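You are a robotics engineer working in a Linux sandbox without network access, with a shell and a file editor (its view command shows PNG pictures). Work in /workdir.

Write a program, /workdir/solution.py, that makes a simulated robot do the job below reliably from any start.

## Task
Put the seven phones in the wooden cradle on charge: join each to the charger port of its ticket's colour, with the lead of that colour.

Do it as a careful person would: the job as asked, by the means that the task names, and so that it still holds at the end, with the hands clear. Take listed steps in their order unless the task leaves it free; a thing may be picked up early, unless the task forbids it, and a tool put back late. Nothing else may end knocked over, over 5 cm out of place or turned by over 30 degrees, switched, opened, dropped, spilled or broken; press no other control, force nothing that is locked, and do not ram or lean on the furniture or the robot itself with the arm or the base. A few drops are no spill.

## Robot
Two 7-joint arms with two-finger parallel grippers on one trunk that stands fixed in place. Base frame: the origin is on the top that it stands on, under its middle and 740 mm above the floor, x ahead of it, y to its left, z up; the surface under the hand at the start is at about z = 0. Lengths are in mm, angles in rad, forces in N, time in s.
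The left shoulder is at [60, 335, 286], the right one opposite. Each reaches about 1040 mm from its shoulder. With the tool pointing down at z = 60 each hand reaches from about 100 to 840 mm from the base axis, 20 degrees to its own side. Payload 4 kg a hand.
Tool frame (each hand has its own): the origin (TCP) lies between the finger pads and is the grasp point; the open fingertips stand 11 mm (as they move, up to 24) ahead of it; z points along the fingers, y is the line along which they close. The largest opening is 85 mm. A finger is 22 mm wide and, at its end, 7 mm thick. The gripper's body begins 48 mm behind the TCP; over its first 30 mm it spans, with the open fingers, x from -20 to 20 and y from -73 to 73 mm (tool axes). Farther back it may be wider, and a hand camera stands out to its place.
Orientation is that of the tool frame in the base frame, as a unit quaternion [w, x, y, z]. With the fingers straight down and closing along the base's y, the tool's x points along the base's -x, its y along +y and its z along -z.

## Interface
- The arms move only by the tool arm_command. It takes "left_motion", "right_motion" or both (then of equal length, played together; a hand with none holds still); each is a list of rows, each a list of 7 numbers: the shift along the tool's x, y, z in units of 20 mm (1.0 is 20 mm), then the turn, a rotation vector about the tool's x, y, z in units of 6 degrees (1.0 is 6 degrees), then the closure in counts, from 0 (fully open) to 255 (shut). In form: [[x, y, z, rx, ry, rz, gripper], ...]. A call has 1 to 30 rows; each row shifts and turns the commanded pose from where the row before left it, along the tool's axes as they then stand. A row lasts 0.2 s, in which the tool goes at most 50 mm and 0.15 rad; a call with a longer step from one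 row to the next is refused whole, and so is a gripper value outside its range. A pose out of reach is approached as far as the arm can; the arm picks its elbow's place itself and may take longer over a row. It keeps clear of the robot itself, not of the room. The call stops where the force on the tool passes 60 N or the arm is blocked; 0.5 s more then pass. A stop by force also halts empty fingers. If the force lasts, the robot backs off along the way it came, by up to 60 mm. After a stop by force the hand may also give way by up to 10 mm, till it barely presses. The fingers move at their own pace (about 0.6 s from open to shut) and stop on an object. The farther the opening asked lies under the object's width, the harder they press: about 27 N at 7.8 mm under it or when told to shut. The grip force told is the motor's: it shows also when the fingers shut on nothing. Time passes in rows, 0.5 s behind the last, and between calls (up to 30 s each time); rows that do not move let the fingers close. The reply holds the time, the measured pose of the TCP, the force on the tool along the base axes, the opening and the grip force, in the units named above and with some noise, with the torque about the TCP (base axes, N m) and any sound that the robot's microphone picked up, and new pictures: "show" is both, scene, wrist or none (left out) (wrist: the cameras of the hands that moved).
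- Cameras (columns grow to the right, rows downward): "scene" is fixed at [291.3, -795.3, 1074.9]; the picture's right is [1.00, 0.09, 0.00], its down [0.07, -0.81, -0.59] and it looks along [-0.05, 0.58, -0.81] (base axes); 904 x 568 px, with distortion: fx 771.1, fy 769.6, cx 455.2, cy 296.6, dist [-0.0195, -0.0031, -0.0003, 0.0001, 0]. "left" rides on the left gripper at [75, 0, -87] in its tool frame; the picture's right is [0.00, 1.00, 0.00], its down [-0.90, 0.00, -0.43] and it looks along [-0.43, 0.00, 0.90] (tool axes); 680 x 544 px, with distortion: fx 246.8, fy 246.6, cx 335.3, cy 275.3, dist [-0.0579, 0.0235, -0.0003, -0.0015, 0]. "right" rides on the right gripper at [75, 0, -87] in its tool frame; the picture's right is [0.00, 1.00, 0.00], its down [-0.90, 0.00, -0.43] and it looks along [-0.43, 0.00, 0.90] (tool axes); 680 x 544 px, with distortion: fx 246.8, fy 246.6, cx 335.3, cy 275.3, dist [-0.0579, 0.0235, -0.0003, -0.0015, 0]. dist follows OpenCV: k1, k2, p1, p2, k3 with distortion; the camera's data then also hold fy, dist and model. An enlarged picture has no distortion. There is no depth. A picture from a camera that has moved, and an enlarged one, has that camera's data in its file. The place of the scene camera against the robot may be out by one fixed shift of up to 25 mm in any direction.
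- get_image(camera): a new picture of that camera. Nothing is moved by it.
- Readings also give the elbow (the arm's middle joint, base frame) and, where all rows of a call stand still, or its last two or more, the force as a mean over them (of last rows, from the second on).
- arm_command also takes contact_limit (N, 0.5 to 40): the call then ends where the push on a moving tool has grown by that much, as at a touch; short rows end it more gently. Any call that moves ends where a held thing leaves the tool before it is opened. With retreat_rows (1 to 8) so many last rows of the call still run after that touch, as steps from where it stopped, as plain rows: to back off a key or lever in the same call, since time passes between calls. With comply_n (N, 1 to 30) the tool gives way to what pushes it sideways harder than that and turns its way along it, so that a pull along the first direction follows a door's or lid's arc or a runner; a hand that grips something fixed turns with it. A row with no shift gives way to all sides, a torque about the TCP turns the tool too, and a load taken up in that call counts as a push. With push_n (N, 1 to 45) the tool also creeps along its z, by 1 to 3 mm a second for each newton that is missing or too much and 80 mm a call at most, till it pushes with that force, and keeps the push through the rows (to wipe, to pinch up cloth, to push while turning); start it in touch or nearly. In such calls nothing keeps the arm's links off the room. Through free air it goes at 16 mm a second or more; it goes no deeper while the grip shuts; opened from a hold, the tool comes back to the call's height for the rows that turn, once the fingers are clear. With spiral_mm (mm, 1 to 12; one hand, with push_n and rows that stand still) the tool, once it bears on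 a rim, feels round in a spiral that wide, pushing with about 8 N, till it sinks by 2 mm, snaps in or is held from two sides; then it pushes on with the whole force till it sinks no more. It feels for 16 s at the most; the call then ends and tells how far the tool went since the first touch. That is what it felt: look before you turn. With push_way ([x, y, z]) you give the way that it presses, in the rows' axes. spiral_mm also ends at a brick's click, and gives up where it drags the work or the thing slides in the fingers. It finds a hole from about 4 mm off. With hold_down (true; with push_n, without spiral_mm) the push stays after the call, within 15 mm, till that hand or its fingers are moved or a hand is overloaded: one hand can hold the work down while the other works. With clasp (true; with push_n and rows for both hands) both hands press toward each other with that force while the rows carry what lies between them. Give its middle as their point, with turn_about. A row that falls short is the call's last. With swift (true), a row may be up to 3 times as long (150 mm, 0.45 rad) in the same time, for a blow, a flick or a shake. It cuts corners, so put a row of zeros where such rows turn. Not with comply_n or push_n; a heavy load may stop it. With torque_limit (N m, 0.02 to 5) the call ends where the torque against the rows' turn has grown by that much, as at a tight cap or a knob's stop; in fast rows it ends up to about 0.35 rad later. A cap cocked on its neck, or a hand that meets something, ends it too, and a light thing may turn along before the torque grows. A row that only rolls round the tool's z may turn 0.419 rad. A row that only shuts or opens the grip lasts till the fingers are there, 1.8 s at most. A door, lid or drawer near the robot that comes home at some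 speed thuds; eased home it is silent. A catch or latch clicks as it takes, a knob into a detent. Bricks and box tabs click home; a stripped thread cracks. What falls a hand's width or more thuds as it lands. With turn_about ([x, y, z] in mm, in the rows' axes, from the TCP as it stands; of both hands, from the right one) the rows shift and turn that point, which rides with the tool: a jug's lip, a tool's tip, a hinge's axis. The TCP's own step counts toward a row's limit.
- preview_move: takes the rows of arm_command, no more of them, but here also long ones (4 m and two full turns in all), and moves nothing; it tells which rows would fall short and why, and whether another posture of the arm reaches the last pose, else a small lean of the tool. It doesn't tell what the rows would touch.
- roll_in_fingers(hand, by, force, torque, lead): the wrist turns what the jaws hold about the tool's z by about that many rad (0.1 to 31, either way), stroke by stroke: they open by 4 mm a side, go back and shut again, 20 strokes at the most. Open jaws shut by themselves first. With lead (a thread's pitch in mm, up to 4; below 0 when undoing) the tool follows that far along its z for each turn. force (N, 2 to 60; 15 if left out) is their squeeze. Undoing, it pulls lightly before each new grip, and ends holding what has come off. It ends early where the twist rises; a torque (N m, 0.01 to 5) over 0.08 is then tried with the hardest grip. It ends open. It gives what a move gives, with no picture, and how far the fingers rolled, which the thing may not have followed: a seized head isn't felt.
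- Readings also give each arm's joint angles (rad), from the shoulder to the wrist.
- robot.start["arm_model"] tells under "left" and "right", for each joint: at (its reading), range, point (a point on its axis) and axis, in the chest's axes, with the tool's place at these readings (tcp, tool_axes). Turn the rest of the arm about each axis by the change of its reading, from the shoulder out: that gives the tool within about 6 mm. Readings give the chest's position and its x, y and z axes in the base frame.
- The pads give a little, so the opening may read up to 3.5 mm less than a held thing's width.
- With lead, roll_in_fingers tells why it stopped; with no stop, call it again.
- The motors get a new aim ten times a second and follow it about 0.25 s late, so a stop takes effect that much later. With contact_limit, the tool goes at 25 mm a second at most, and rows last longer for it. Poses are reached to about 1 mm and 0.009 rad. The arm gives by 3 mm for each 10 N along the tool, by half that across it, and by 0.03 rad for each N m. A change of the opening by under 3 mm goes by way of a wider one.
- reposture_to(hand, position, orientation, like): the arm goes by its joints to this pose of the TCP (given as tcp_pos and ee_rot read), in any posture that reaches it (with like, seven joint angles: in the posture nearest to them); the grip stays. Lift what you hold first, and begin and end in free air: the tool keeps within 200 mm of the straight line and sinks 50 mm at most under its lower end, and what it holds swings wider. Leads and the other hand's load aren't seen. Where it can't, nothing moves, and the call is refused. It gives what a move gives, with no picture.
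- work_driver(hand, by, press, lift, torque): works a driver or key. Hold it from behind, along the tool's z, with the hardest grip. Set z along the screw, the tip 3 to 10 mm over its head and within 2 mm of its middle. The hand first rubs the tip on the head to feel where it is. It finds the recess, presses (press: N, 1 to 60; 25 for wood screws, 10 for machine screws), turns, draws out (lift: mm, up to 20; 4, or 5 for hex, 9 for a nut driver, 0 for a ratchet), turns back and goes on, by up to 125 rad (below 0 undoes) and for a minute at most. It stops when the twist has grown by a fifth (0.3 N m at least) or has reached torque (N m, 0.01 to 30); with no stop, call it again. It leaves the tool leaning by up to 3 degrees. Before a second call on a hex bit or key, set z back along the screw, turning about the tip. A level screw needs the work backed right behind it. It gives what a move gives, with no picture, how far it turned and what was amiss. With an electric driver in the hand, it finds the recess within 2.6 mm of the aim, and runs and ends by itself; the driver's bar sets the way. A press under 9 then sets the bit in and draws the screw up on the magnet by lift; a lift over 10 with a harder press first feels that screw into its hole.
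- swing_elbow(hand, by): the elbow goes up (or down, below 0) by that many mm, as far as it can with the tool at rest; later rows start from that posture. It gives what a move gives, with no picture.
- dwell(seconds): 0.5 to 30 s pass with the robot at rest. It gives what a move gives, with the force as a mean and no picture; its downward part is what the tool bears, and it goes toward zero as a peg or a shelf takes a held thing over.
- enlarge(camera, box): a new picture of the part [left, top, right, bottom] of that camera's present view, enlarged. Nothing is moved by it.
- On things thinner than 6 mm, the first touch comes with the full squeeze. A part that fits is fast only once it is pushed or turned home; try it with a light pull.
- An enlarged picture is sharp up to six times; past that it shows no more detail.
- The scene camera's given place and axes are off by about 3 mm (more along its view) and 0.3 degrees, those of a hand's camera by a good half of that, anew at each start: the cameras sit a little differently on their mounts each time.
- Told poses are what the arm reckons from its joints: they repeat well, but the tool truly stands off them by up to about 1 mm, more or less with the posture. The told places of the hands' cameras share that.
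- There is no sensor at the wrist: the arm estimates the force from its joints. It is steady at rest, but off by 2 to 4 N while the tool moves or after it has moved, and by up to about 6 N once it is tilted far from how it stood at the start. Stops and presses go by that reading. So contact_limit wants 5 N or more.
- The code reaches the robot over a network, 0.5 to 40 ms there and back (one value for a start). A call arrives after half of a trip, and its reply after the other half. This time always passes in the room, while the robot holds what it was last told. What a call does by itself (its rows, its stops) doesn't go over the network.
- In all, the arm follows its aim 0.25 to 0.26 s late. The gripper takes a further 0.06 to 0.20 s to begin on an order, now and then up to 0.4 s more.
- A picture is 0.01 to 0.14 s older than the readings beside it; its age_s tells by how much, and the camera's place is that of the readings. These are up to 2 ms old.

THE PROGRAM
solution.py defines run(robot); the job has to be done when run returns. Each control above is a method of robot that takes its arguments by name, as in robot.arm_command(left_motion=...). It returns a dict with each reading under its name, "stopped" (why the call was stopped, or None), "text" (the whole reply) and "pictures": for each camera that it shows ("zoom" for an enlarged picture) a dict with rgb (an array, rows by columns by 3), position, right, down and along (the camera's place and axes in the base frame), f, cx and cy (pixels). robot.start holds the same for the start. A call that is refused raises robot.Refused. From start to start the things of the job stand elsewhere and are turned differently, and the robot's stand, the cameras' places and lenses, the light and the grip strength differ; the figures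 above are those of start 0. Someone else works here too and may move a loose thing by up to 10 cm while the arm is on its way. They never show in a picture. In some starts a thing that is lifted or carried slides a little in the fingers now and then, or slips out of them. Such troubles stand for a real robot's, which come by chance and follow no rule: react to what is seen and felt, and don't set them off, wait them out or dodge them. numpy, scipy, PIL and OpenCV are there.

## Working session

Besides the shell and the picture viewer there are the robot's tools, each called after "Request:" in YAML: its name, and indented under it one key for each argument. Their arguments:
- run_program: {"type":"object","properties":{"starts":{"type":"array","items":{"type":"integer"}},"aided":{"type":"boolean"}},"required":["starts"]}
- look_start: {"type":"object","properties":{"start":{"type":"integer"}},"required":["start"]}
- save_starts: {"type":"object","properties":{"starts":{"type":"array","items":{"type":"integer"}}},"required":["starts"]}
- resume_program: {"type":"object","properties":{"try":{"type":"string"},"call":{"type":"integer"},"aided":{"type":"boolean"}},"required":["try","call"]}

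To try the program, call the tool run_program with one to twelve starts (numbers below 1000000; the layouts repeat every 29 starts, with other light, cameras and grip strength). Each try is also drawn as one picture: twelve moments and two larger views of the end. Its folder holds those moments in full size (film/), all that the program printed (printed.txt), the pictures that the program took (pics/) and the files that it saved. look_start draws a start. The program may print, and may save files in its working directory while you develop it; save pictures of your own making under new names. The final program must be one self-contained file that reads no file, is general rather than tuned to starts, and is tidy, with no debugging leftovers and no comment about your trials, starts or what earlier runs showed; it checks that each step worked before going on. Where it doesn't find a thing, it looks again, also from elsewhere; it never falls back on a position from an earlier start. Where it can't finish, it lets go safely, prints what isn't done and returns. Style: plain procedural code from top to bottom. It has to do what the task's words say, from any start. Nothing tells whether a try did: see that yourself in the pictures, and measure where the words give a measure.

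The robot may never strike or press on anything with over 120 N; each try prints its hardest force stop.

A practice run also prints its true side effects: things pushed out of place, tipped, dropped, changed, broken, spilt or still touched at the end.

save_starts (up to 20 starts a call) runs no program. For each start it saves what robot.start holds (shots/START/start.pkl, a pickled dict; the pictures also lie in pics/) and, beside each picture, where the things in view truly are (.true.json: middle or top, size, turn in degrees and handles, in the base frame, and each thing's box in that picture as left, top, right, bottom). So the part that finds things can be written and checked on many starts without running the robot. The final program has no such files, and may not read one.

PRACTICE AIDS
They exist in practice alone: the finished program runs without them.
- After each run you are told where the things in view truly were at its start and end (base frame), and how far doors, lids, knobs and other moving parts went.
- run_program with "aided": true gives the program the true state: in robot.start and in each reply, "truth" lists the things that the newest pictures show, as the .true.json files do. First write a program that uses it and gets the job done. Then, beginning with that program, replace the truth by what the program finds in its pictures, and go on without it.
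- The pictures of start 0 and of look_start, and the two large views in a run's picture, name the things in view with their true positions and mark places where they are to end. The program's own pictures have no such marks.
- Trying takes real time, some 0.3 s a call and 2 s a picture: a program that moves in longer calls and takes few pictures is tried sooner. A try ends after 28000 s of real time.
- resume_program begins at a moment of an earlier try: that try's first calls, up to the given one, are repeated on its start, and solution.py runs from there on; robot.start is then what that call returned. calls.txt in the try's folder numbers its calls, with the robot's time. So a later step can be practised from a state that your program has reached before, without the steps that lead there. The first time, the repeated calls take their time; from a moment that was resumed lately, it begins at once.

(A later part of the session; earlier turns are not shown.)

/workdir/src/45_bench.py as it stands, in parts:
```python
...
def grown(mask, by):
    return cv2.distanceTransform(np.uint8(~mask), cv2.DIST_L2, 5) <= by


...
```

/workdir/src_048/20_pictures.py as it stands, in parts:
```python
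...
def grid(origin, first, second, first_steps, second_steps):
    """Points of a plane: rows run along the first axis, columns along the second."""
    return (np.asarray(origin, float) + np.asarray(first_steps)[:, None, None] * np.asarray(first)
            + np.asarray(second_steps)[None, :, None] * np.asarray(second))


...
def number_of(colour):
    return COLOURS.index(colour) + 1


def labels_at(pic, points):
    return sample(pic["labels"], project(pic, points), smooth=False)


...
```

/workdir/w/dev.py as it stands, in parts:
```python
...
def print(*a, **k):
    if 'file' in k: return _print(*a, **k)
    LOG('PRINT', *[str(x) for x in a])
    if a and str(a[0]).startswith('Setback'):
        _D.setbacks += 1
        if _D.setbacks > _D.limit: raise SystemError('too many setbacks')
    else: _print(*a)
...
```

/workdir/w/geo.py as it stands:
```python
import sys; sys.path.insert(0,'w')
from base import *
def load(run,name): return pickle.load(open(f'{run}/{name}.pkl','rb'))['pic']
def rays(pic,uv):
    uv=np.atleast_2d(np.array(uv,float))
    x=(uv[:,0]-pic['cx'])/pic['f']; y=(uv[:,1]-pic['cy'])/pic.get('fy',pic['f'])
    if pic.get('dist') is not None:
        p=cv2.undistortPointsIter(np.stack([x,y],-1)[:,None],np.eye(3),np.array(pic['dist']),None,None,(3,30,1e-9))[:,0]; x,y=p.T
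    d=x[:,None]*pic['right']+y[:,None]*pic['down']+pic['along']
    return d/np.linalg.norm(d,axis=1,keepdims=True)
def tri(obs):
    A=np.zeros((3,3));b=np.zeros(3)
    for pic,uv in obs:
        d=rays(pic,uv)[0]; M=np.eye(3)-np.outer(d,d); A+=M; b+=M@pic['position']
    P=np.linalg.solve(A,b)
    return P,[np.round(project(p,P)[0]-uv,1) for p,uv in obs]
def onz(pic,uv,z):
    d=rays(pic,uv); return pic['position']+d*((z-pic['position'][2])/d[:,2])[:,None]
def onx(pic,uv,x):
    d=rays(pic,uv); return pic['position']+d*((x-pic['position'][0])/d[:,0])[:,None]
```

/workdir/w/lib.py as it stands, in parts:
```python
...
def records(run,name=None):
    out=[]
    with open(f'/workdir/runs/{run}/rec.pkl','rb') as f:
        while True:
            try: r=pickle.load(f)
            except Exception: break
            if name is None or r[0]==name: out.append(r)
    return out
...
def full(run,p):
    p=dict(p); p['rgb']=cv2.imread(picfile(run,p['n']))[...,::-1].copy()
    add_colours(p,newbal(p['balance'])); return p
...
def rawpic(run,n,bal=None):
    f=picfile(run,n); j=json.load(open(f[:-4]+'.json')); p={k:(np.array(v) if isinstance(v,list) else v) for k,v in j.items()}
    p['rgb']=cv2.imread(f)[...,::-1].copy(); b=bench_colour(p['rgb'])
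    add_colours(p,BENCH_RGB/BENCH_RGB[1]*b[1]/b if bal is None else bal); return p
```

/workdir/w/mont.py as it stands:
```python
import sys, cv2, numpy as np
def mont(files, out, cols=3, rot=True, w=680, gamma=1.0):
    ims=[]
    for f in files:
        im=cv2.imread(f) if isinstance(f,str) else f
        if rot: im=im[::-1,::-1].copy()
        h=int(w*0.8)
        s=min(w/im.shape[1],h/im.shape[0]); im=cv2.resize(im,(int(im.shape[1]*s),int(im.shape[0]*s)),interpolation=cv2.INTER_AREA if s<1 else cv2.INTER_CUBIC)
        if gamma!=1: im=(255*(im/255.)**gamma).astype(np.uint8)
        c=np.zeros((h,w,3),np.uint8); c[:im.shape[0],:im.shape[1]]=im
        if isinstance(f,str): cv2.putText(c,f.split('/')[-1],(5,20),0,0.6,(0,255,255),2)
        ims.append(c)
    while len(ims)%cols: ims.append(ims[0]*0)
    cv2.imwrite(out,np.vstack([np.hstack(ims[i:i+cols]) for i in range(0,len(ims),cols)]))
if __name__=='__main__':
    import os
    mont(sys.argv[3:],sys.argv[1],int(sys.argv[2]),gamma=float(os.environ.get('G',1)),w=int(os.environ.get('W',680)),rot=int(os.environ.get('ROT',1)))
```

```bash
cd /workdir; cat w/endf.py; python3 w/endf.py 049 222 225 229 217; cp w/m.png w/m1.png; python3 w/endf.py 049 216 207 208 209; cp w/m.png w/m2.png;  python3 w/endf.py 049 211 212 213 214; cp w/m.png w/m3.png; grep -c "" runs/049*/printed.txt
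```

```text
from lib import *
# usage: endf.py RUN [starts] : the last seat picture of each of the 14 ports, one row per start (final builds)
runs=sorted(os.path.basename(r) for r in glob.glob(f'/workdir/runs/{sys.argv[1]}_start*') if len(sys.argv)<3 or r.split('start')[1] in sys.argv[2:])
rows=[]
for run in runs:
    fs=sorted(glob.glob(f'/workdir/runs/{run}/pics/*_zoom.png'),key=lambda f:-int(os.path.basename(f).split('_')[0]))
    got=[];used=0
    for f in fs:
        used+=1
        j=json.load(open(f[:-4]+'.json')); im=cv2.imread(f); h,w=im.shape[:2]
        ray=np.array(j['along'])+(w/2-j['cx'])/j['f']*np.array(j['right'])+(h/2-j['cy'])/j['f']*np.array(j['down'])
        depth=70*j['f']/w; p=np.array(j['position'])+depth*ray
        if all(np.linalg.norm(p-q)>28 for q,_ in got): got.append((p,im))
        if len(got)==14: break
    got.sort(key=lambda g:(g[0][2]>50,-g[0][1]))
    print(run,'pictures used',used,'|',open(f'/workdir/runs/{run}/printed.txt').read().count('Not done'),'not done')
    row=[]
    for p,im in got:
        im=im[::-1,::-1]; h,w=im.shape[:2]
        im=cv2.resize(im[:,w//4:3*w//4],(126,200),interpolation=cv2.INTER_AREA); row.append((255*(im/255.)**0.7).astype(np.uint8))
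    row=np.hstack(row); cv2.putText(row,run[9:],(2,16),0,0.6,(0,255,255),2); rows.append(row)
cv2.imwrite('/workdir/w/m.png',np.vstack(rows))
049_start217 pictures used 14 | 0 not done
049_start222 pictures used 14 | 0 not done
049_start225 pictures used 14 | 0 not done
049_start229 pictures used 14 | 0 not done
049_start207 pictures used 14 | 0 not done
049_start208 pictures used 14 | 0 not done
049_start209 pictures used 14 | 0 not done
049_start216 pictures used 14 | 0 not done
049_start211 pictures used 14 | 0 not done
049_start212 pictures used 14 | 0 not done
049_start213 pictures used 14 | 0 not done
049_start214 pictures used 14 | 0 not done
runs/049_start207/printed.txt:0
runs/049_start208/printed.txt:4
runs/049_start209/printed.txt:0
runs/049_start211/printed.txt:0
runs/049_start212/printed.txt:0
runs/049_start213/printed.txt:0
runs/049_start214/printed.txt:0
runs/049_start216/printed.txt:0
runs/049_start217/printed.txt:0
runs/049_start222/printed.txt:1
runs/049_start225/printed.txt:0
runs/049_start229/printed.txt:0
```

View /workdir/w/m1.png

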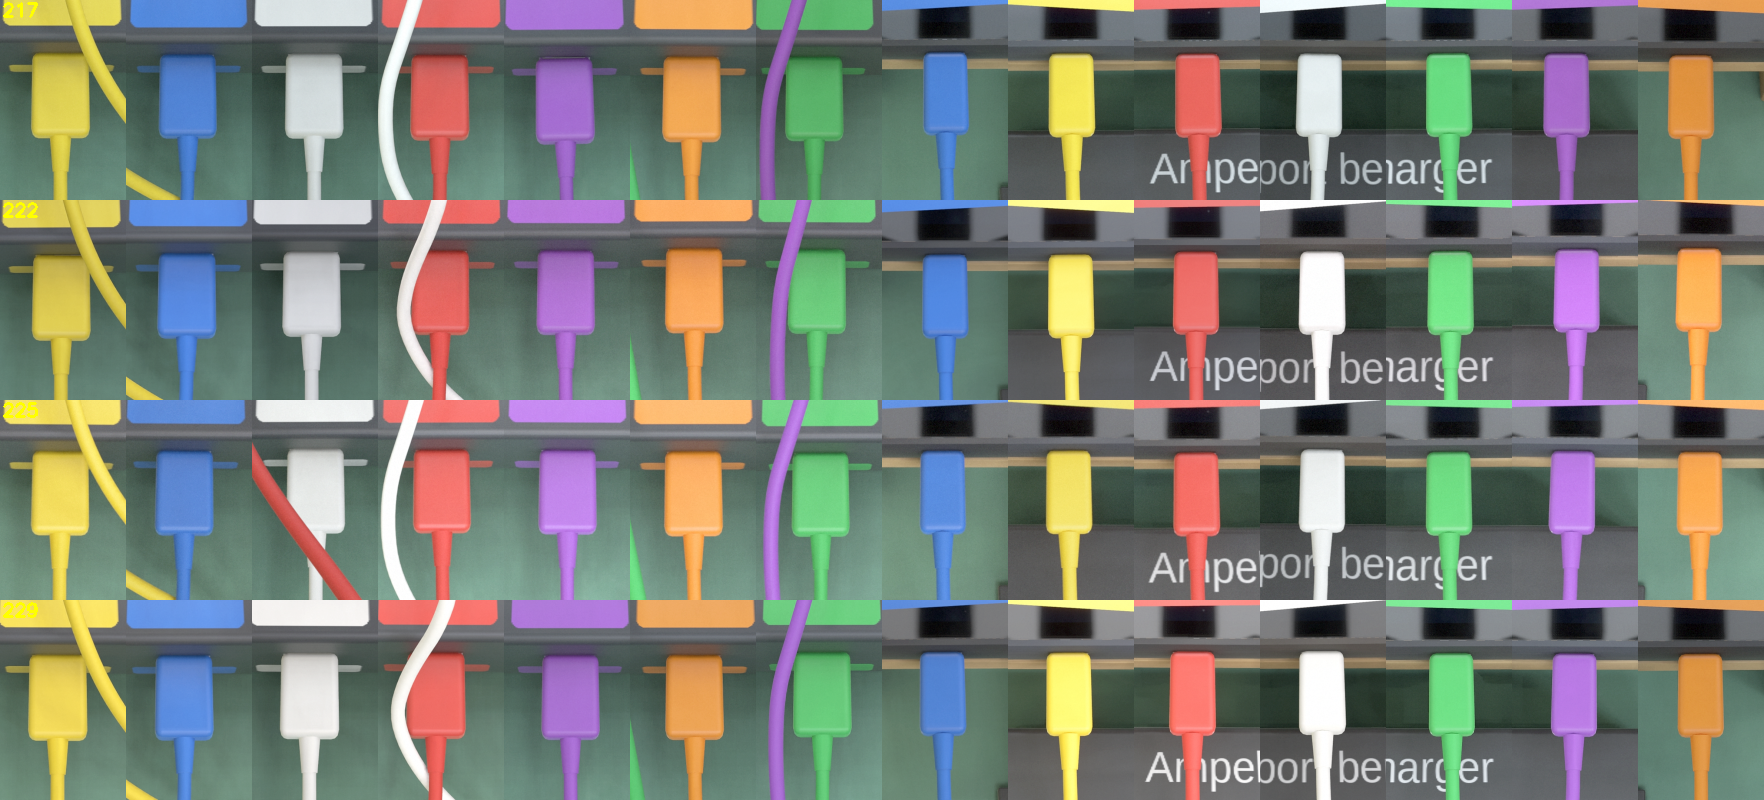

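View /workdir/w/m2.png

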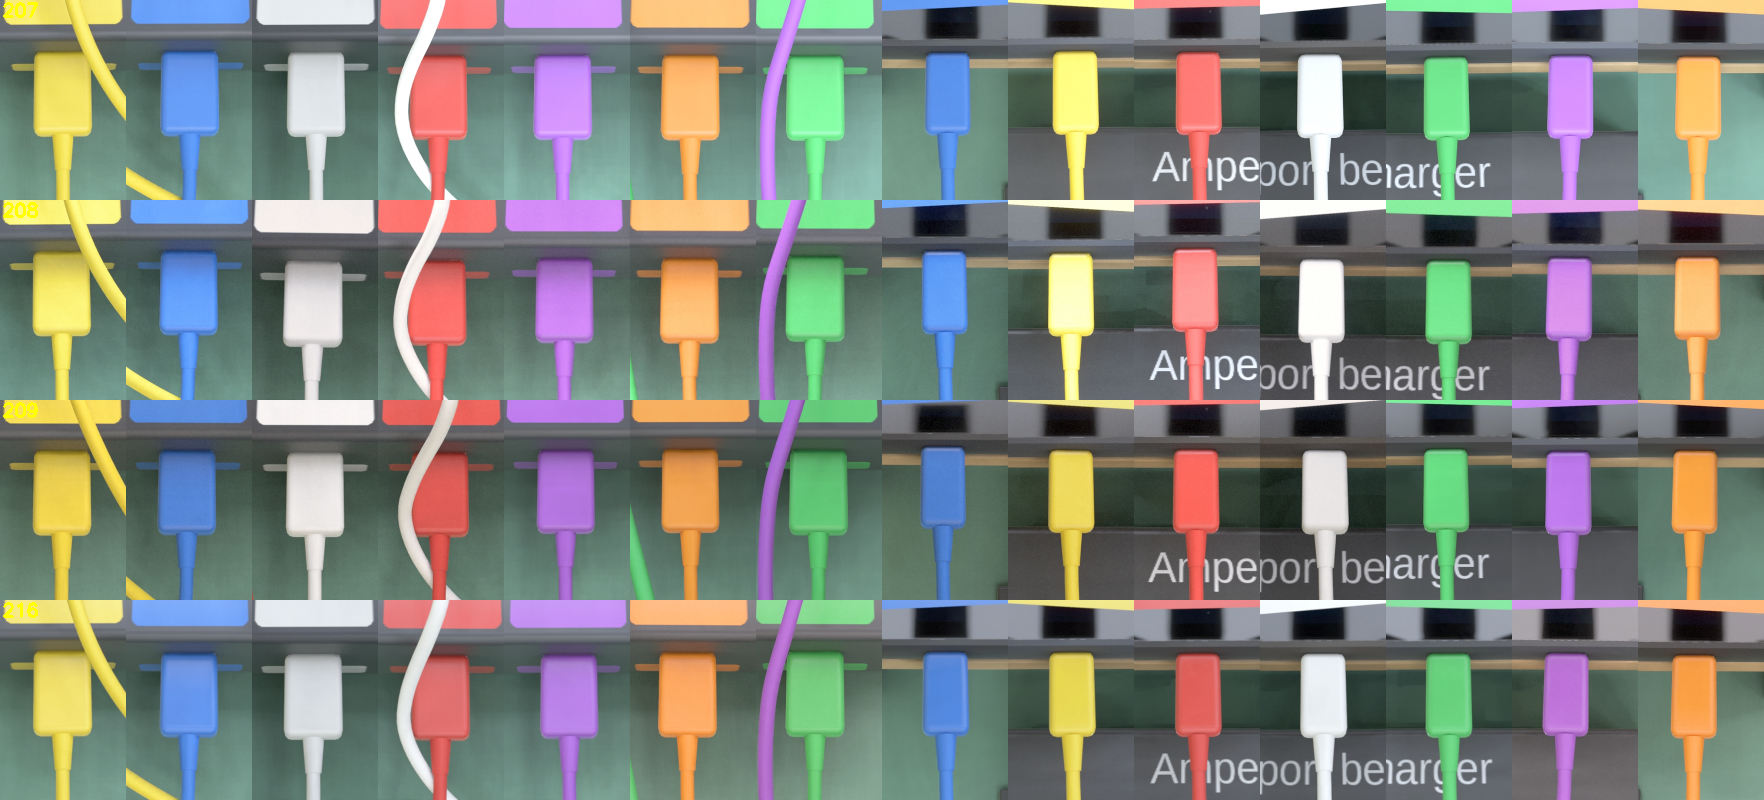

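View /workdir/w/m3.png

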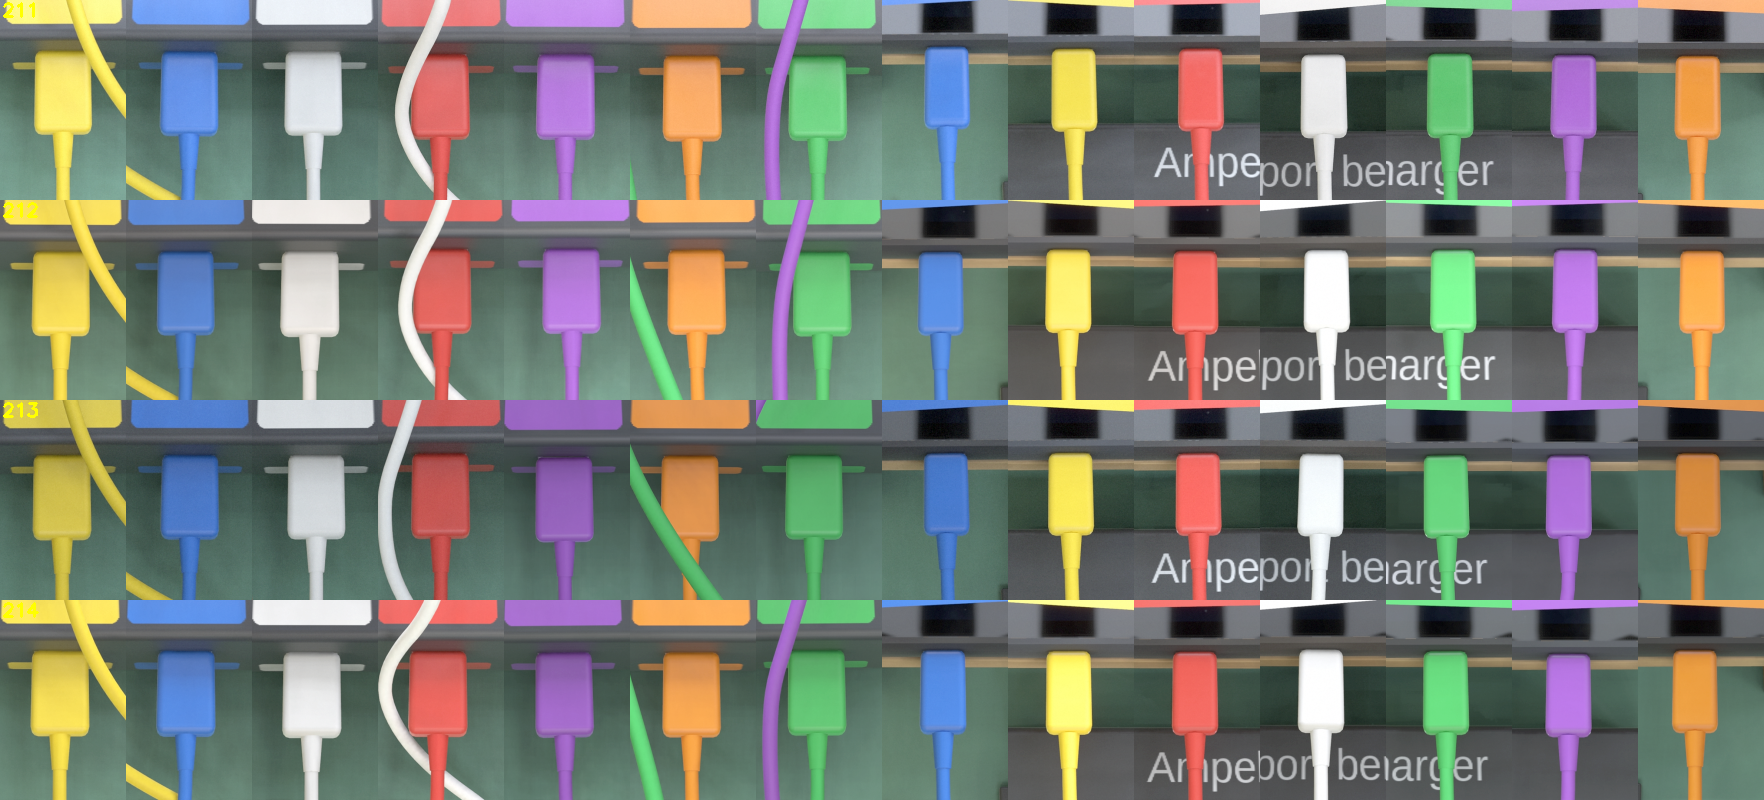

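```bash
cd /workdir; python3 - <<'E'
import glob,os,cv2,json,numpy as np
fs=sorted(glob.glob('runs/049_start217/pics/*_zoom.png'),key=lambda f:int(os.path.basename(f).split('_')[0]))[-14:]
ims=[]
for f in fs:
    j=json.load(open(f[:-4]+'.json')); im=cv2.imread(f); h,w=im.shape[:2]
    ray=np.array(j['along'])+(w/2-j['cx'])/j['f']*np.array(j['right'])+(h/2-j['cy'])/j['f']*np.array(j['down'])
    p=np.array(j['position'])+70*j['f']/w*ray
    print(os.path.basename(f),p.round(),im.shape)
    if p[2]<50 and p[1]<150:
        im=im[::-1,::-1]; ims.append(cv2.resize(im[h//8:h*5//8,w*5//16:w*11//16],None,fx=400/(w*6/16),fy=400/(w*6/16)))
H=min(i.shape[0] for i in ims)
cv2.imwrite('w/m.png',np.hstack([i[:H] for i in ims]))
E
ls runs/049_start217
```

```text
602_zoom.png [457. 358.  75.] (545, 680, 3)
604_zoom.png [458. 282.  73.] (545, 680, 3)
606_zoom.png [387. 280.  28.] (545, 680, 3)
608_zoom.png [387. 230.  31.] (545, 680, 3)
610_zoom.png [458. 207.  73.] (545, 680, 3)
612_zoom.png [387. 180.  29.] (545, 680, 3)
614_zoom.png [388. 130.  28.] (545, 680, 3)
616_zoom.png [458. 130.  75.] (545, 680, 3)
618_zoom.png [389.  80.  28.] (545, 680, 3)
620_zoom.png [458.  54.  74.] (545, 680, 3)
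622_zoom.png [389.  31.  28.] (545, 680, 3)
625_zoom.png [389. -25.  33.] (545, 680, 3)
627_zoom.png [458. -27.  76.] (545, 680, 3)
629_zoom.png [ 459. -104.   77.] (545, 680, 3)
calls.txt
film
film.png
pics
printed.txt
solution.py
```

View /workdir/w/m.png

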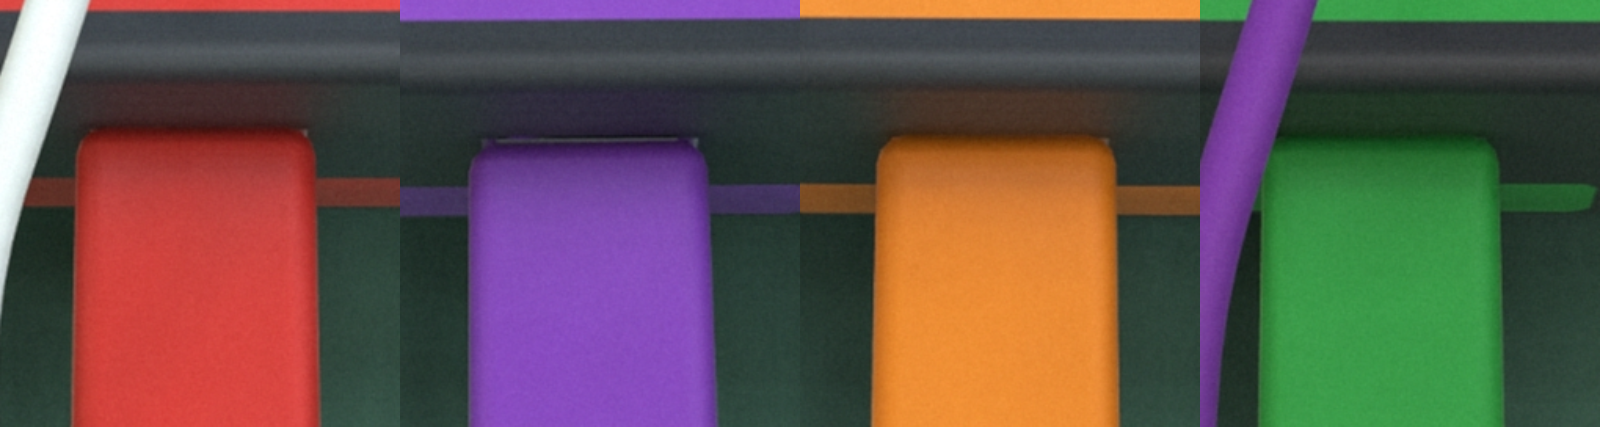

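View /workdir/runs/049_start222/film.png

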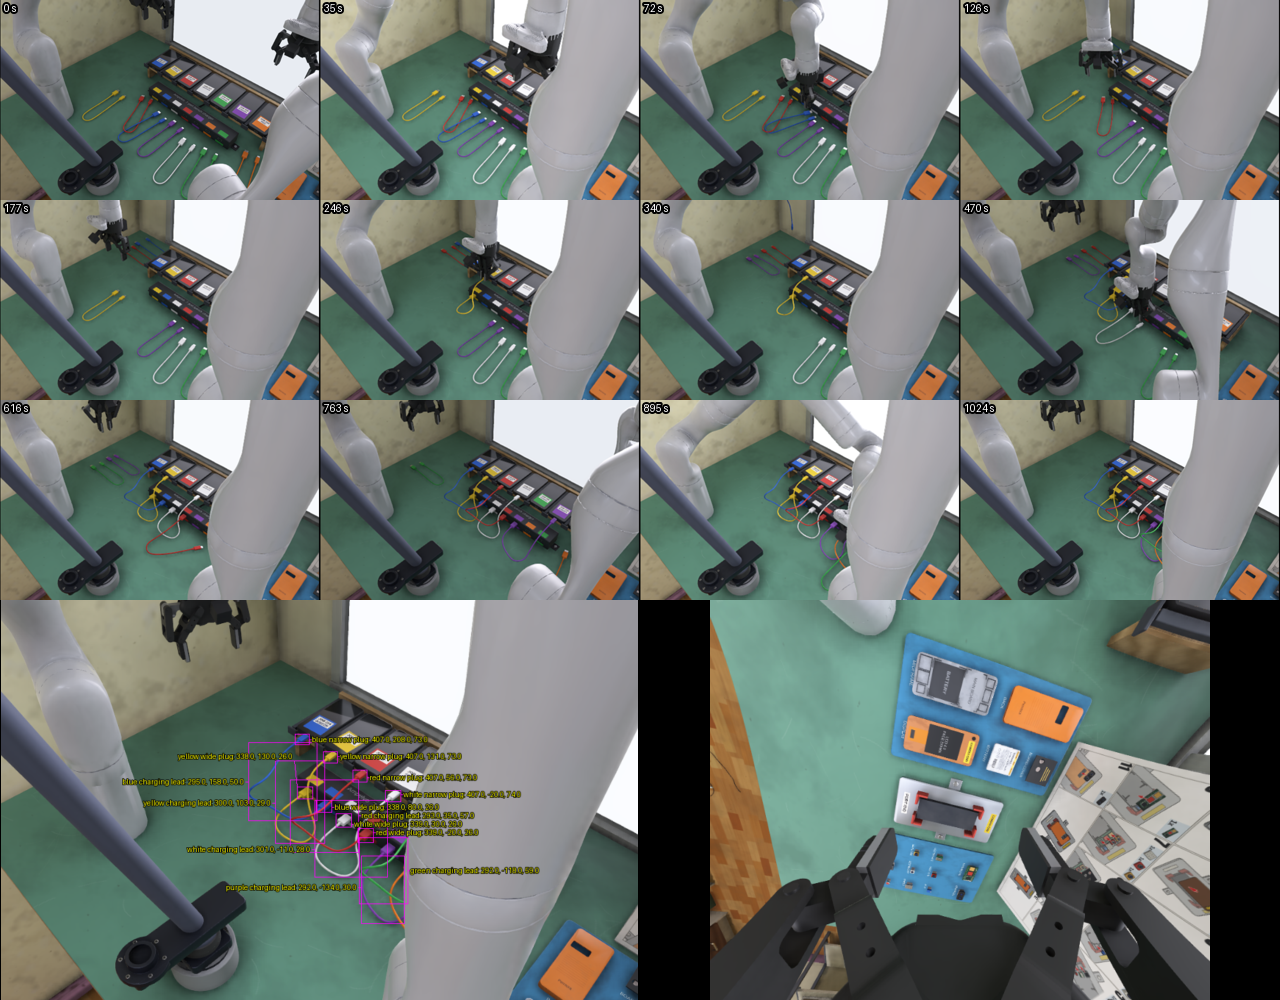

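```bash
cd /workdir; cat w/seq.py; grep -v "arm_command\|enlarge" runs/049_start208/calls.txt | head -20; grep -n -i "stop\|left the\|thud" runs/049_start222/calls.txt | head; ls runs/049_start208/pics | head -80 | tr '\n' ' '
```

```text
from lib import *
# usage: seq.py run first count [step] : pictures of a run, in order
run=sys.argv[1]; a,n=int(sys.argv[2]),int(sys.argv[3]); st=int(sys.argv[4]) if len(sys.argv)>4 else 1
calls=[int(l.split()[0]) for l in open(f'/workdir/runs/{run}/calls.txt') if 'enlarge' in l or 'get_image' in l]
cs=[c for c in calls if c>=a][::st][:n]
L=[]
for c in cs:
    im=cv2.imread(picfile(run,c)); im=cv2.resize(im,(340,272),interpolation=cv2.INTER_AREA); L.append(tag(im,c))
mont(L,'/workdir/w/m.png',8,w=240,gamma=0.9)
1 2.4 s reposture_to
2 5.8 s reposture_to
8 13.5 s get_image
10 16.2 s get_image
000_left.json 000_left.png 000_right.json 000_right.png 000_scene.json 000_scene.png 005_zoom.json 005_zoom.png 008_zoom.json 008_zoom.png 010_left.json 010_left.png 013_right.json 013_right.png 015_zoom.json 015_zoom.png 017_zoom.json 017_zoom.png 020_zoom.json 020_zoom.png 022_zoom.json 022_zoom.png 026_zoom.json 026_zoom.png 029_zoom.json 029_zoom.png 031_zoom.json 031_zoom.png 034_zoom.json 034_zoom.png 036_zoom.json 036_zoom.png 038_zoom.json 038_zoom.png 061_zoom.json 061_zoom.png 064_zoom.json 064_zoom.png 066_zoom.json 066_zoom.png 069_zoom.json 069_zoom.png 071_zoom.json 071_zoom.png 073_zoom.json 073_zoom.png 097_zoom.json 097_zoom.png 100_zoom.json 100_zoom.png 102_zoom.json 102_zoom.png 104_zoom.json 104_zoom.png 107_zoom.json 107_zoom.png 109_zoom.json 109_zoom.png 124_zoom.json 124_zoom.png 128_zoom.json 128_zoom.png 138_zoom.json 138_zoom.png 140_zoom.json 140_zoom.png 143_zoom.json 143_zoom.png 152_zoom.json 152_zoom.png 162_zoom.json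 162_zoom.png 164_zoom.json 164_zoom.png 166_zoom.json 166_zoom.png 168_zoom.json 168_zoom.png 170_zoom.json 170_zoom.png 
```

```bash
cd /workdir; python3 w/seq.py 049_start208 20 56
```

```text
(no output)
```

View /workdir/w/m.png

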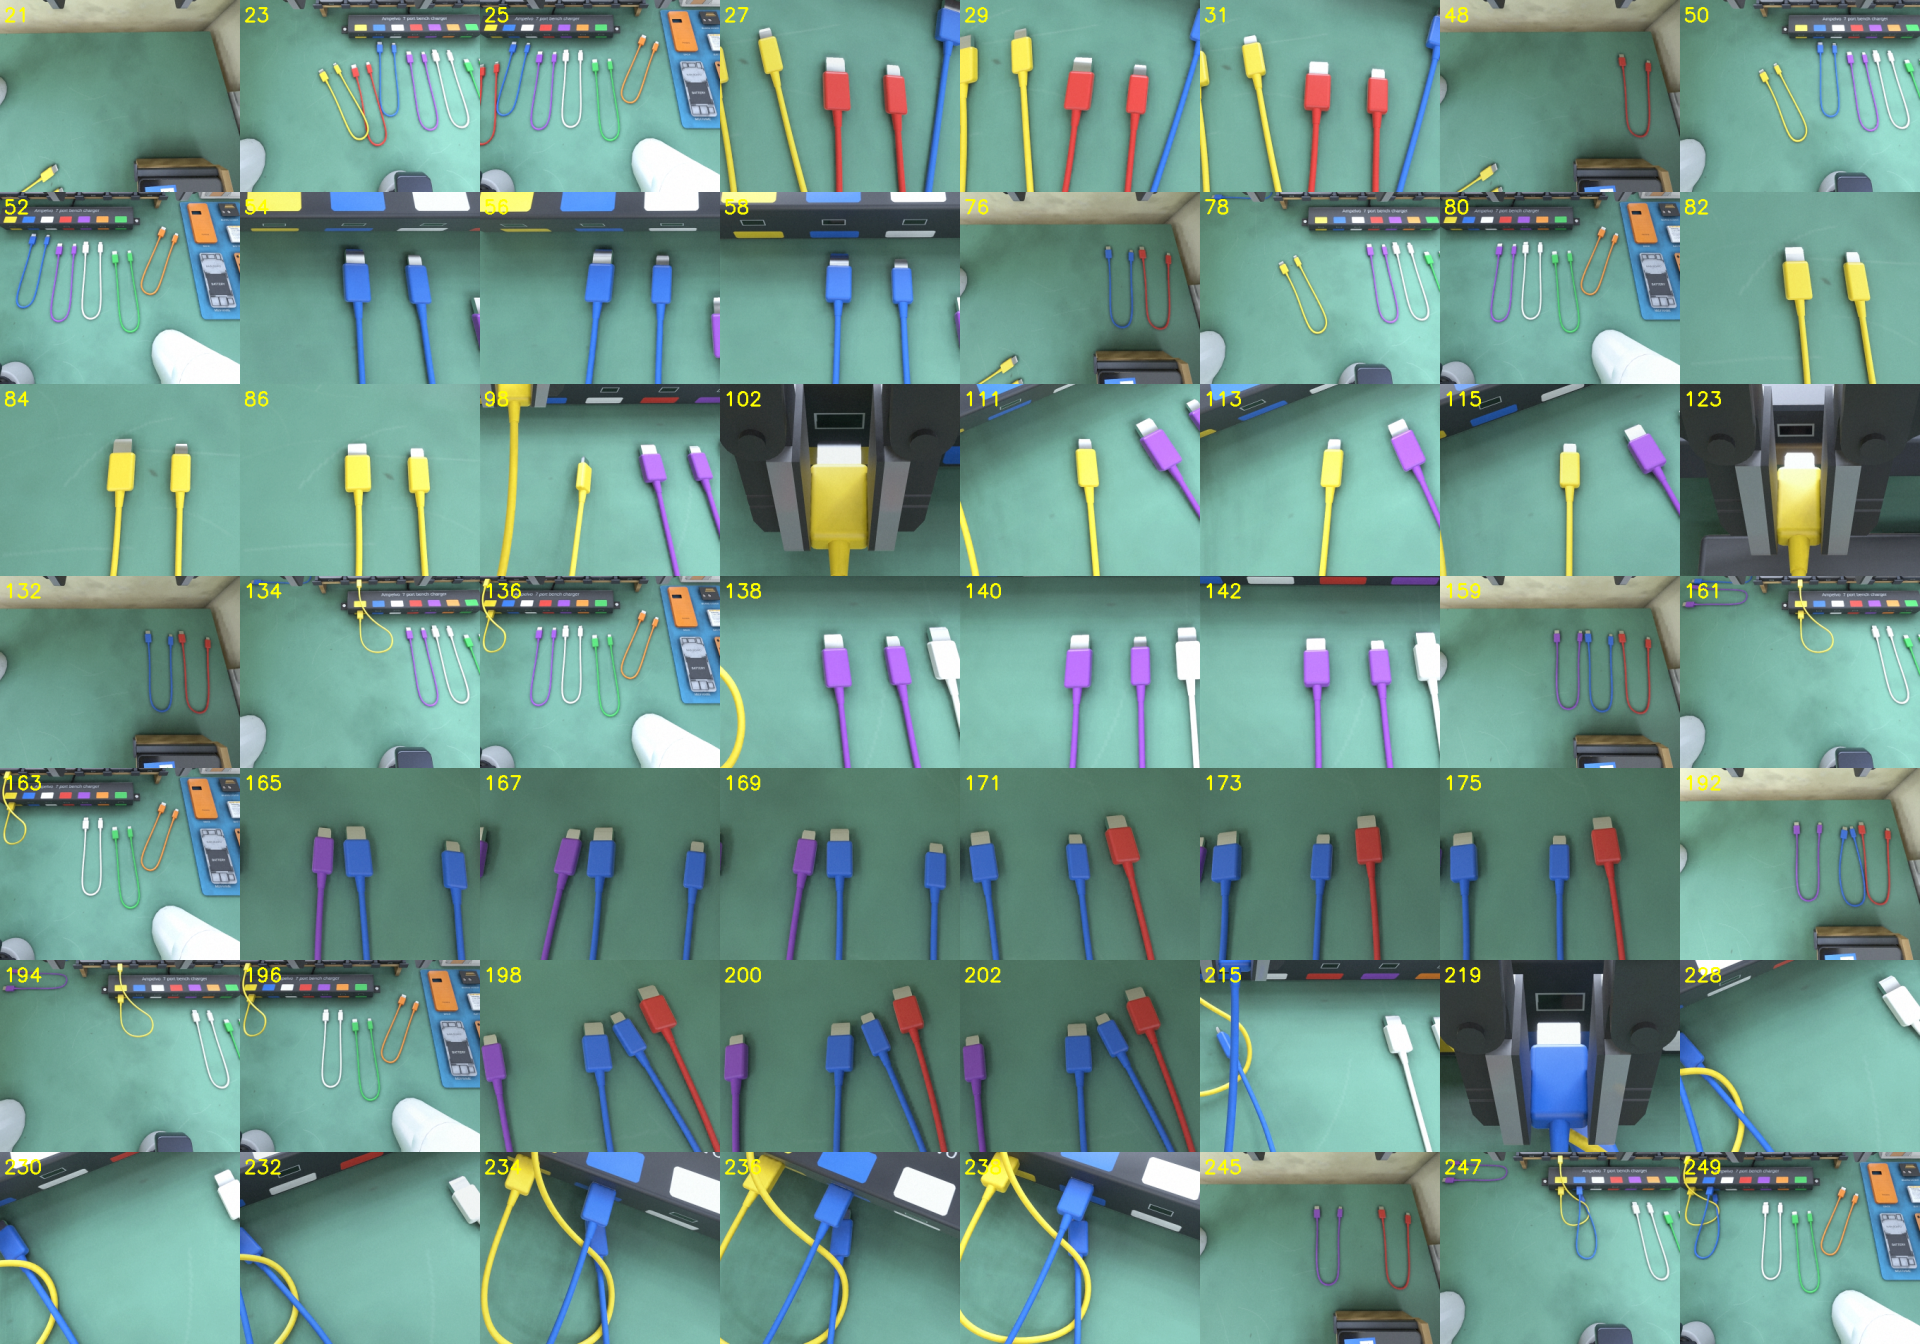

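```bash
cd /workdir; python3 w/seq.py 049_start208 250 48
```

```text
(no output)
```

View /workdir/w/m.png

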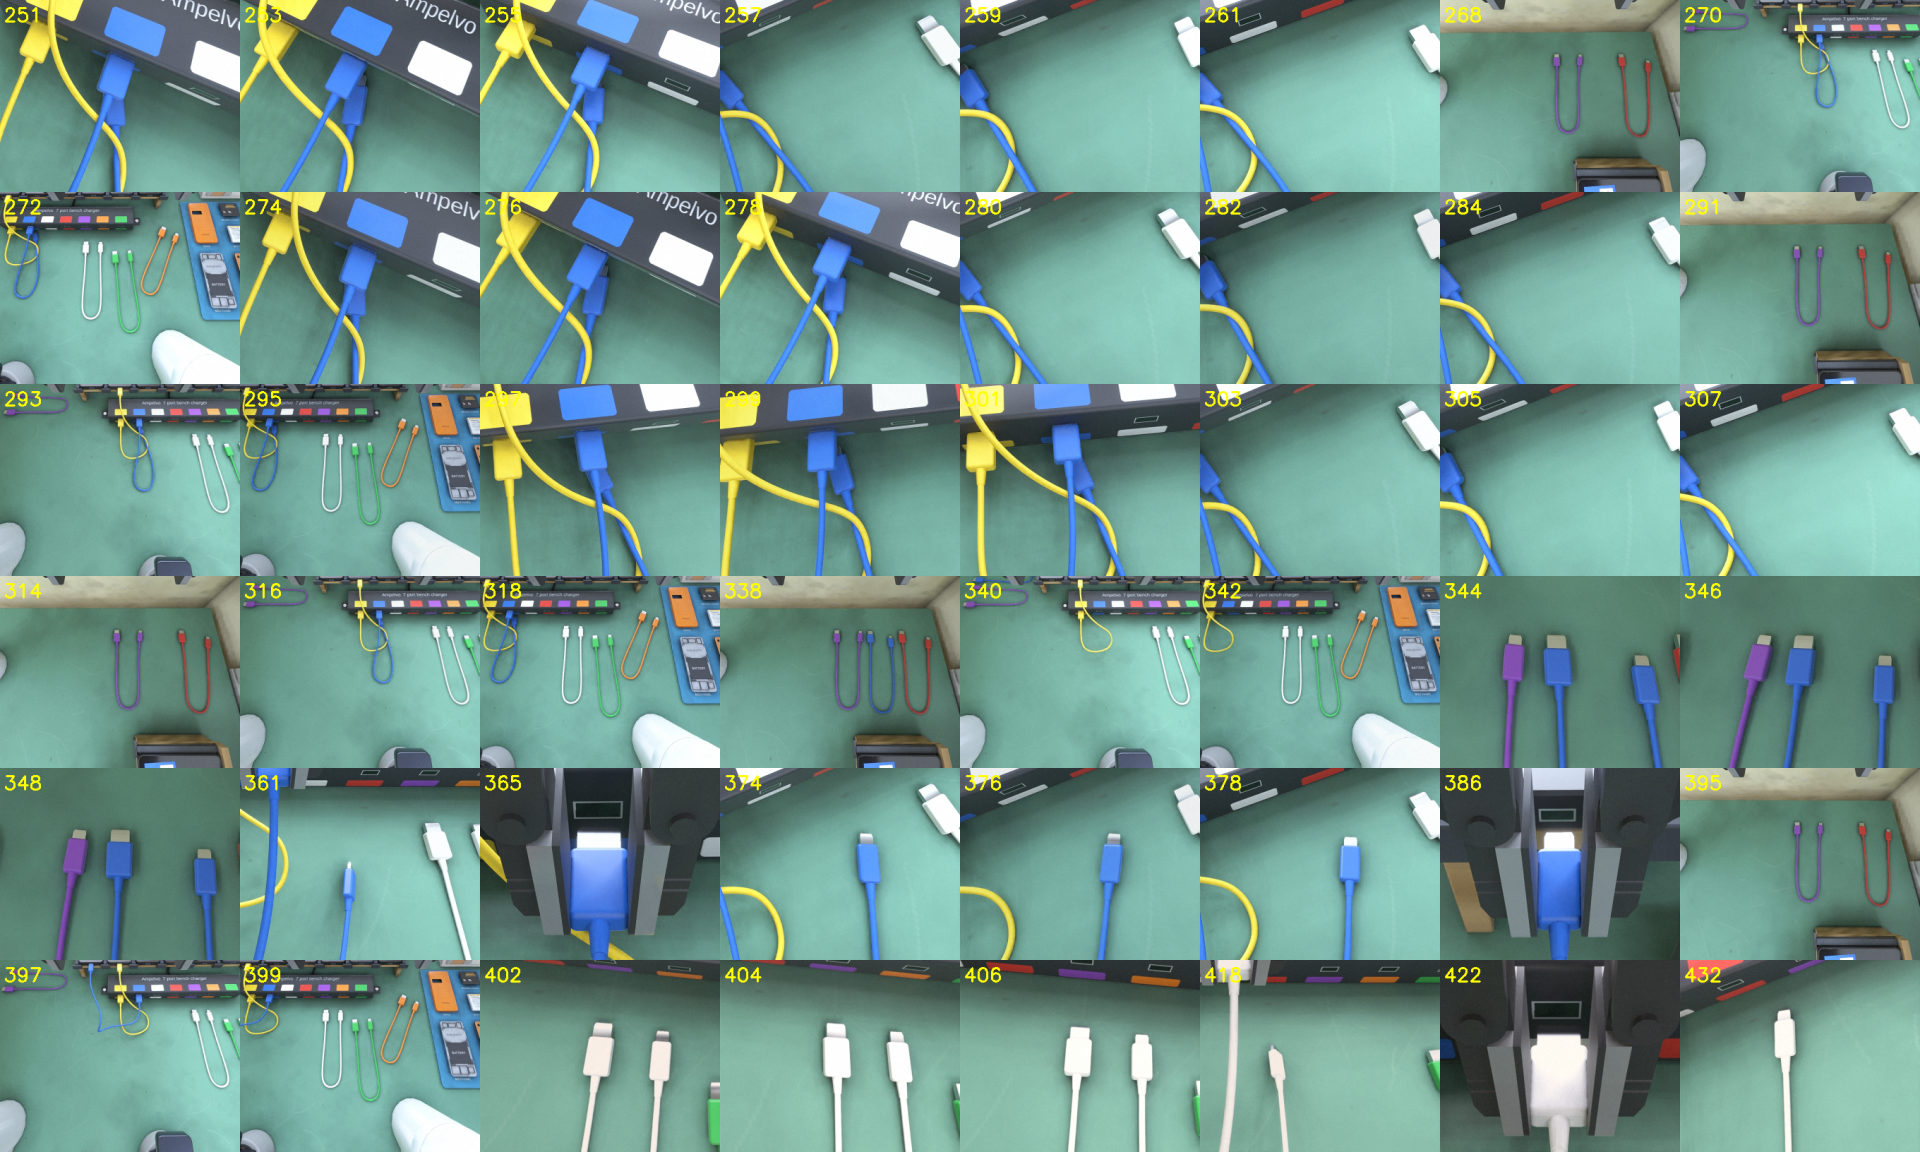

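```bash
cd /workdir; cat w/lib.py; cat w/t_land.py
```

```text
import glob,sys,pickle,json,os
sys.path.insert(0,'/workdir/w')
for _f in sorted(glob.glob('/workdir/src/*.py')): exec(compile(open(_f).read(),_f,'exec'))
from mont import mont
import geo
np.set_printoptions(precision=2,suppress=True,linewidth=170)
def loadall(run,name): return pickle.load(open(f'{run}/{name}.pkl','rb'))
PAL=np.array([[0,0,0],[0,0,255],[0,140,255],[0,255,255],[0,220,0],[255,60,0],[220,0,160],[255,255,255],[60,70,50]],np.uint8)
def labimg(p): return PAL[p['labels']]
_cal={}
def calpic(run,name,h):
    if (run,h) not in _cal:
        d=loadall(run,'fin_'+h); pic=d['pic']; st=d['state']; add_colours(pic,np.ones(3))
        err,share=fit_fingers(pic,np.array(st[h+'_tcp_pos']),geo.quat_R(st[h+'_ee_rot']),st[h+'_grip_width'])
        b=bench_colour(pic['rgb']); _cal[run,h]=err,BENCH_RGB/BENCH_RGB[1]*b[1]/b
    err,bal=_cal[run,h]
    d=loadall(run,name); p=d['pic']; p['position']=p['position']-geo.quat_R(d['state'][h+'_ee_rot'])@err; add_colours(p,bal)
    return p
def truth_plugs(start):
    out={}
    for f in glob.glob(f'/workdir/shots/{start%29}/pics/*.true.json'):
        for t in json.load(open(f))['things']:
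            if t['name'].endswith('plug'):
                c,k,_=t['name'].split(); out[c,k]=t
    return out
def draw_plug(im,pic,p,col=(255,0,255)):
    pts,n=body_outline(BODY[p.kind])(pic,p.centre,p.axes)
    for u,v in project(pic,p.centre+pts@p.axes.T): cv2.circle(im,(int(round(u*4)),int(round(v*4))),3,col,-1,cv2.LINE_AA,2)
def bgr(p): return p['rgb'][...,::-1].copy()
def records(run,name=None):
    out=[]
    with open(f'/workdir/runs/{run}/rec.pkl','rb') as f:
        while True:
            try: r=pickle.load(f)
            except Exception: break
            if name is None or r[0]==name: out.append(r)
    return out
_pm={}
def picfile(run,n):
    if run not in _pm:
        calls=[int(l.split()[0]) for l in open(f'/workdir/runs/{run}/calls.txt') if 'enlarge' in l or 'get_image' in l]
        fs=sorted([f for f in glob.glob(f'/workdir/runs/{run}/pics/*.png') if not os.path.basename(f).startswith('000_')],key=lambda f:int(os.path.basename(f).split('_')[0]))
        if len(calls)!=len(fs): print('picmap mismatch',len(calls),len(fs))
        _pm[run]=dict(zip(calls[len(calls)-len(fs):],fs))
    return _pm[run][n]
def full(run,p):
    p=dict(p); p['rgb']=cv2.imread(picfile(run,p['n']))[...,::-1].copy()
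    add_colours(p,newbal(p['balance'])); return p
BENCH_RGB=np.array([76.0, 111.0, 93.5])
def newbal(b): return b if abs(b[0]*b[2]-1)<1e-5 else (b[0]/b[2]*93.5/76/1.26)**np.array([0.5,0,-0.5])
def dots(im,px,col=(255,0,255),r=1):
    for u,v in np.reshape(px,(-1,2)): cv2.circle(im,(int(round(u*4)),int(round(v*4))),4*r,col,-1,cv2.LINE_AA,2)
    return im
def tag(im,t):
    im=im[::-1,::-1].copy(); cv2.putText(im,str(t),(5,30),0,0.9,(0,255,255),2); return im[::-1,::-1].copy()
if os.path.exists('/workdir/w/m.png'): os.remove('/workdir/w/m.png')
def rawpic(run,n,bal=None):
    f=picfile(run,n); j=json.load(open(f[:-4]+'.json')); p={k:(np.array(v) if isinstance(v,list) else v) for k,v in j.items()}
    p['rgb']=cv2.imread(f)[...,::-1].copy(); b=bench_colour(p['rgb'])
    add_colours(p,BENCH_RGB/BENCH_RGB[1]*b[1]/b if bal is None else bal); return p
from lib import *
import lib
L=[]
for run in sorted(os.path.basename(r) for p in sys.argv[1:] for r in glob.glob(f'/workdir/runs/{p}_start*')):
    R=records(run); pics={r[1]:r[4] for r in R if r[0]=='pic'}
    for name,n0,n1,a,r in R:
        if name!='plug_lies_near': continue
        p=full(run,pics[n1]); lib.look_at=lambda *x:p
        now=plug_lies_near(*a)
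        if now and r: continue
        print(run,n1,r,now)
        im=cv2.resize(bgr(p)[::-1,::-1],(300,240),interpolation=cv2.INTER_AREA)
        cv2.putText(im,f'{run[9:]} {n1} was {int(r)} now {int(now)}',(2,235),0,0.6,(0,255,255),2); L.append(im)
while len(L)%6: L.append(np.zeros_like(L[0]))
cv2.imwrite('/workdir/w/m.png',np.vstack([np.hstack(L[i:i+6]) for i in range(0,len(L),6)]))
```

```bash
cd /workdir; cat > w/t_land2.py <<'E'
from lib import *
out=[]
runs=sorted(os.path.basename(r) for r in glob.glob('/workdir/runs/0[2-4]*_start*') if os.path.exists(r+'/rec.pkl') and int(os.path.basename(r)[:3])>=26)
for run in runs:
    R=records(run); pics={r[1]:r[4] for r in R if r[0]=='pic'}
    for name,n0,n1,a,r in R:
        if name!='plug_lies_near' or len(a)!=2: continue
        try: p=full(run,pics[n1])
        except Exception as e: continue
        hand,spot=a
        points=grid(spot,X,Y,np.arange(-70,62.0),np.arange(-70,95.0))
        out.append((run,n1,bool(r),np.packbits(labels_at(p,points)==number_of(hand.held.colour))))
pickle.dump(out,open('/workdir/w/land.pkl','wb')); print(len(out))
E
time python3 w/t_land2.py 2>&1 | tail -3
```

```text
picmap mismatch 64 44
picmap mismatch 39 19
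367
real	1m7.713s
user	1m6.243s
sys	0m0.852s
```

```bash
cd /workdir; cat > w/t_land3.py <<'E'
from lib import *
D=[(r,n,ok,np.unpackbits(m)[:132*165].reshape(132,165)>0) for r,n,ok,m in pickle.load(open('/workdir/w/land.pkl','rb'))]
p=rawpic('049_start208',215)
# blue port at y 30, yellow narrow at 82 -> landing = max(min(port-75, 82-100...), port-125)
spot=np.array([350-70., min(30-75,80-100)-12, 3])
D.append(('208',215,True,labels_at(p,grid(spot,X,Y,np.arange(-70,62.0),np.arange(-70,95.0)))==number_of('blue')))
def old(m):
    mask=grown(m,1.5); strands=(mask[:,1:]>mask[:,:-1]).sum(1); beside=(strands>1)&mask[:,:120].any(1)
    return beside.sum()>20 and not beside[-3:].all()
res=[]
for r,n,ok,m in D:
    if not old(m): continue
    mask=grown(m,1.5); starts=mask[:,1:]>mask[:,:-1]; strands=starts.sum(1); beside=(strands>1)&mask[:,:120].any(1)
    crossed=(strands>1)&~mask[:,:120].any(1)
    rows=np.flatnonzero(beside)[-8:]
    gaps=[np.ptp(np.flatnonzero(starts[i])) for i in rows]
    res.append((np.median(gaps),crossed.sum(),mask[rows].argmax(1).mean(),r,n,m))
res.sort(key=lambda t:t[0])
print(len(D),len(res)); print([(int(a),int(b),int(c),r[4:],n) for a,b,c,r,n,m in res[:24]])
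print(np.percentile([t[0] for t in res],[5,10,25,50]), sorted([t[1] for t in res])[-10:])
L=[]
for a,b,c,r,n,m in res[:18]:
    im=cv2.resize(np.uint8(m[::-1,::-1])*255,(300,240)); im=cv2.cvtColor(im,cv2.COLOR_GRAY2BGR); im[:,-1]=90
    cv2.putText(im,f'{r[9:]} {n} g{a:.0f} x{b}',(90,235),0,0.6,(0,255,255),2); L.append(im)
cv2.imwrite('/workdir/w/m.png',np.vstack([np.hstack(L[i:i+6]) for i in range(0,len(L),6)]))
E
python3 w/t_land3.py
```

```text
368 353
[(14, 6, 118, 'start167', 597), (15, 1, 116, 'start128', 463), (15, 0, 118, 'start128', 591), (15, 5, 118, 'start144', 404), (15, 0, 117, 'start157', 469), (15, 2, 117, 'start210', 447), (15, 4, 115, 'start185', 237), (16, 0, 116, 'start128', 527), (16, 4, 119, 'start167', 726), (17, 4, 117, 'start126', 235), (17, 10, 117, 'start137', 323), (17, 2, 116, 'start184', 235), (17, 11, 118, 'start189', 494), (18, 3, 117, 'start140', 319), (18, 22, 117, '', 215), (18, 0, 115, 'start166', 502), (18, 16, 118, 'start186', 487), (19, 0, 114, 'start210', 510), (20, 0, 112, 'start129', 441), (20, 3, 116, 'start131', 236), (20, 0, 115, 'start143', 237), (20, 0, 114, 'start171', 309), (20, 1, 115, 'start190', 241), (20, 0, 115, 'start129', 242)]
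[19.8 23.5 34.5 59. ] [np.int64(4), np.int64(4), np.int64(4), np.int64(5), np.int64(6), np.int64(7), np.int64(10), np.int64(11), np.int64(16), np.int64(22)]
```

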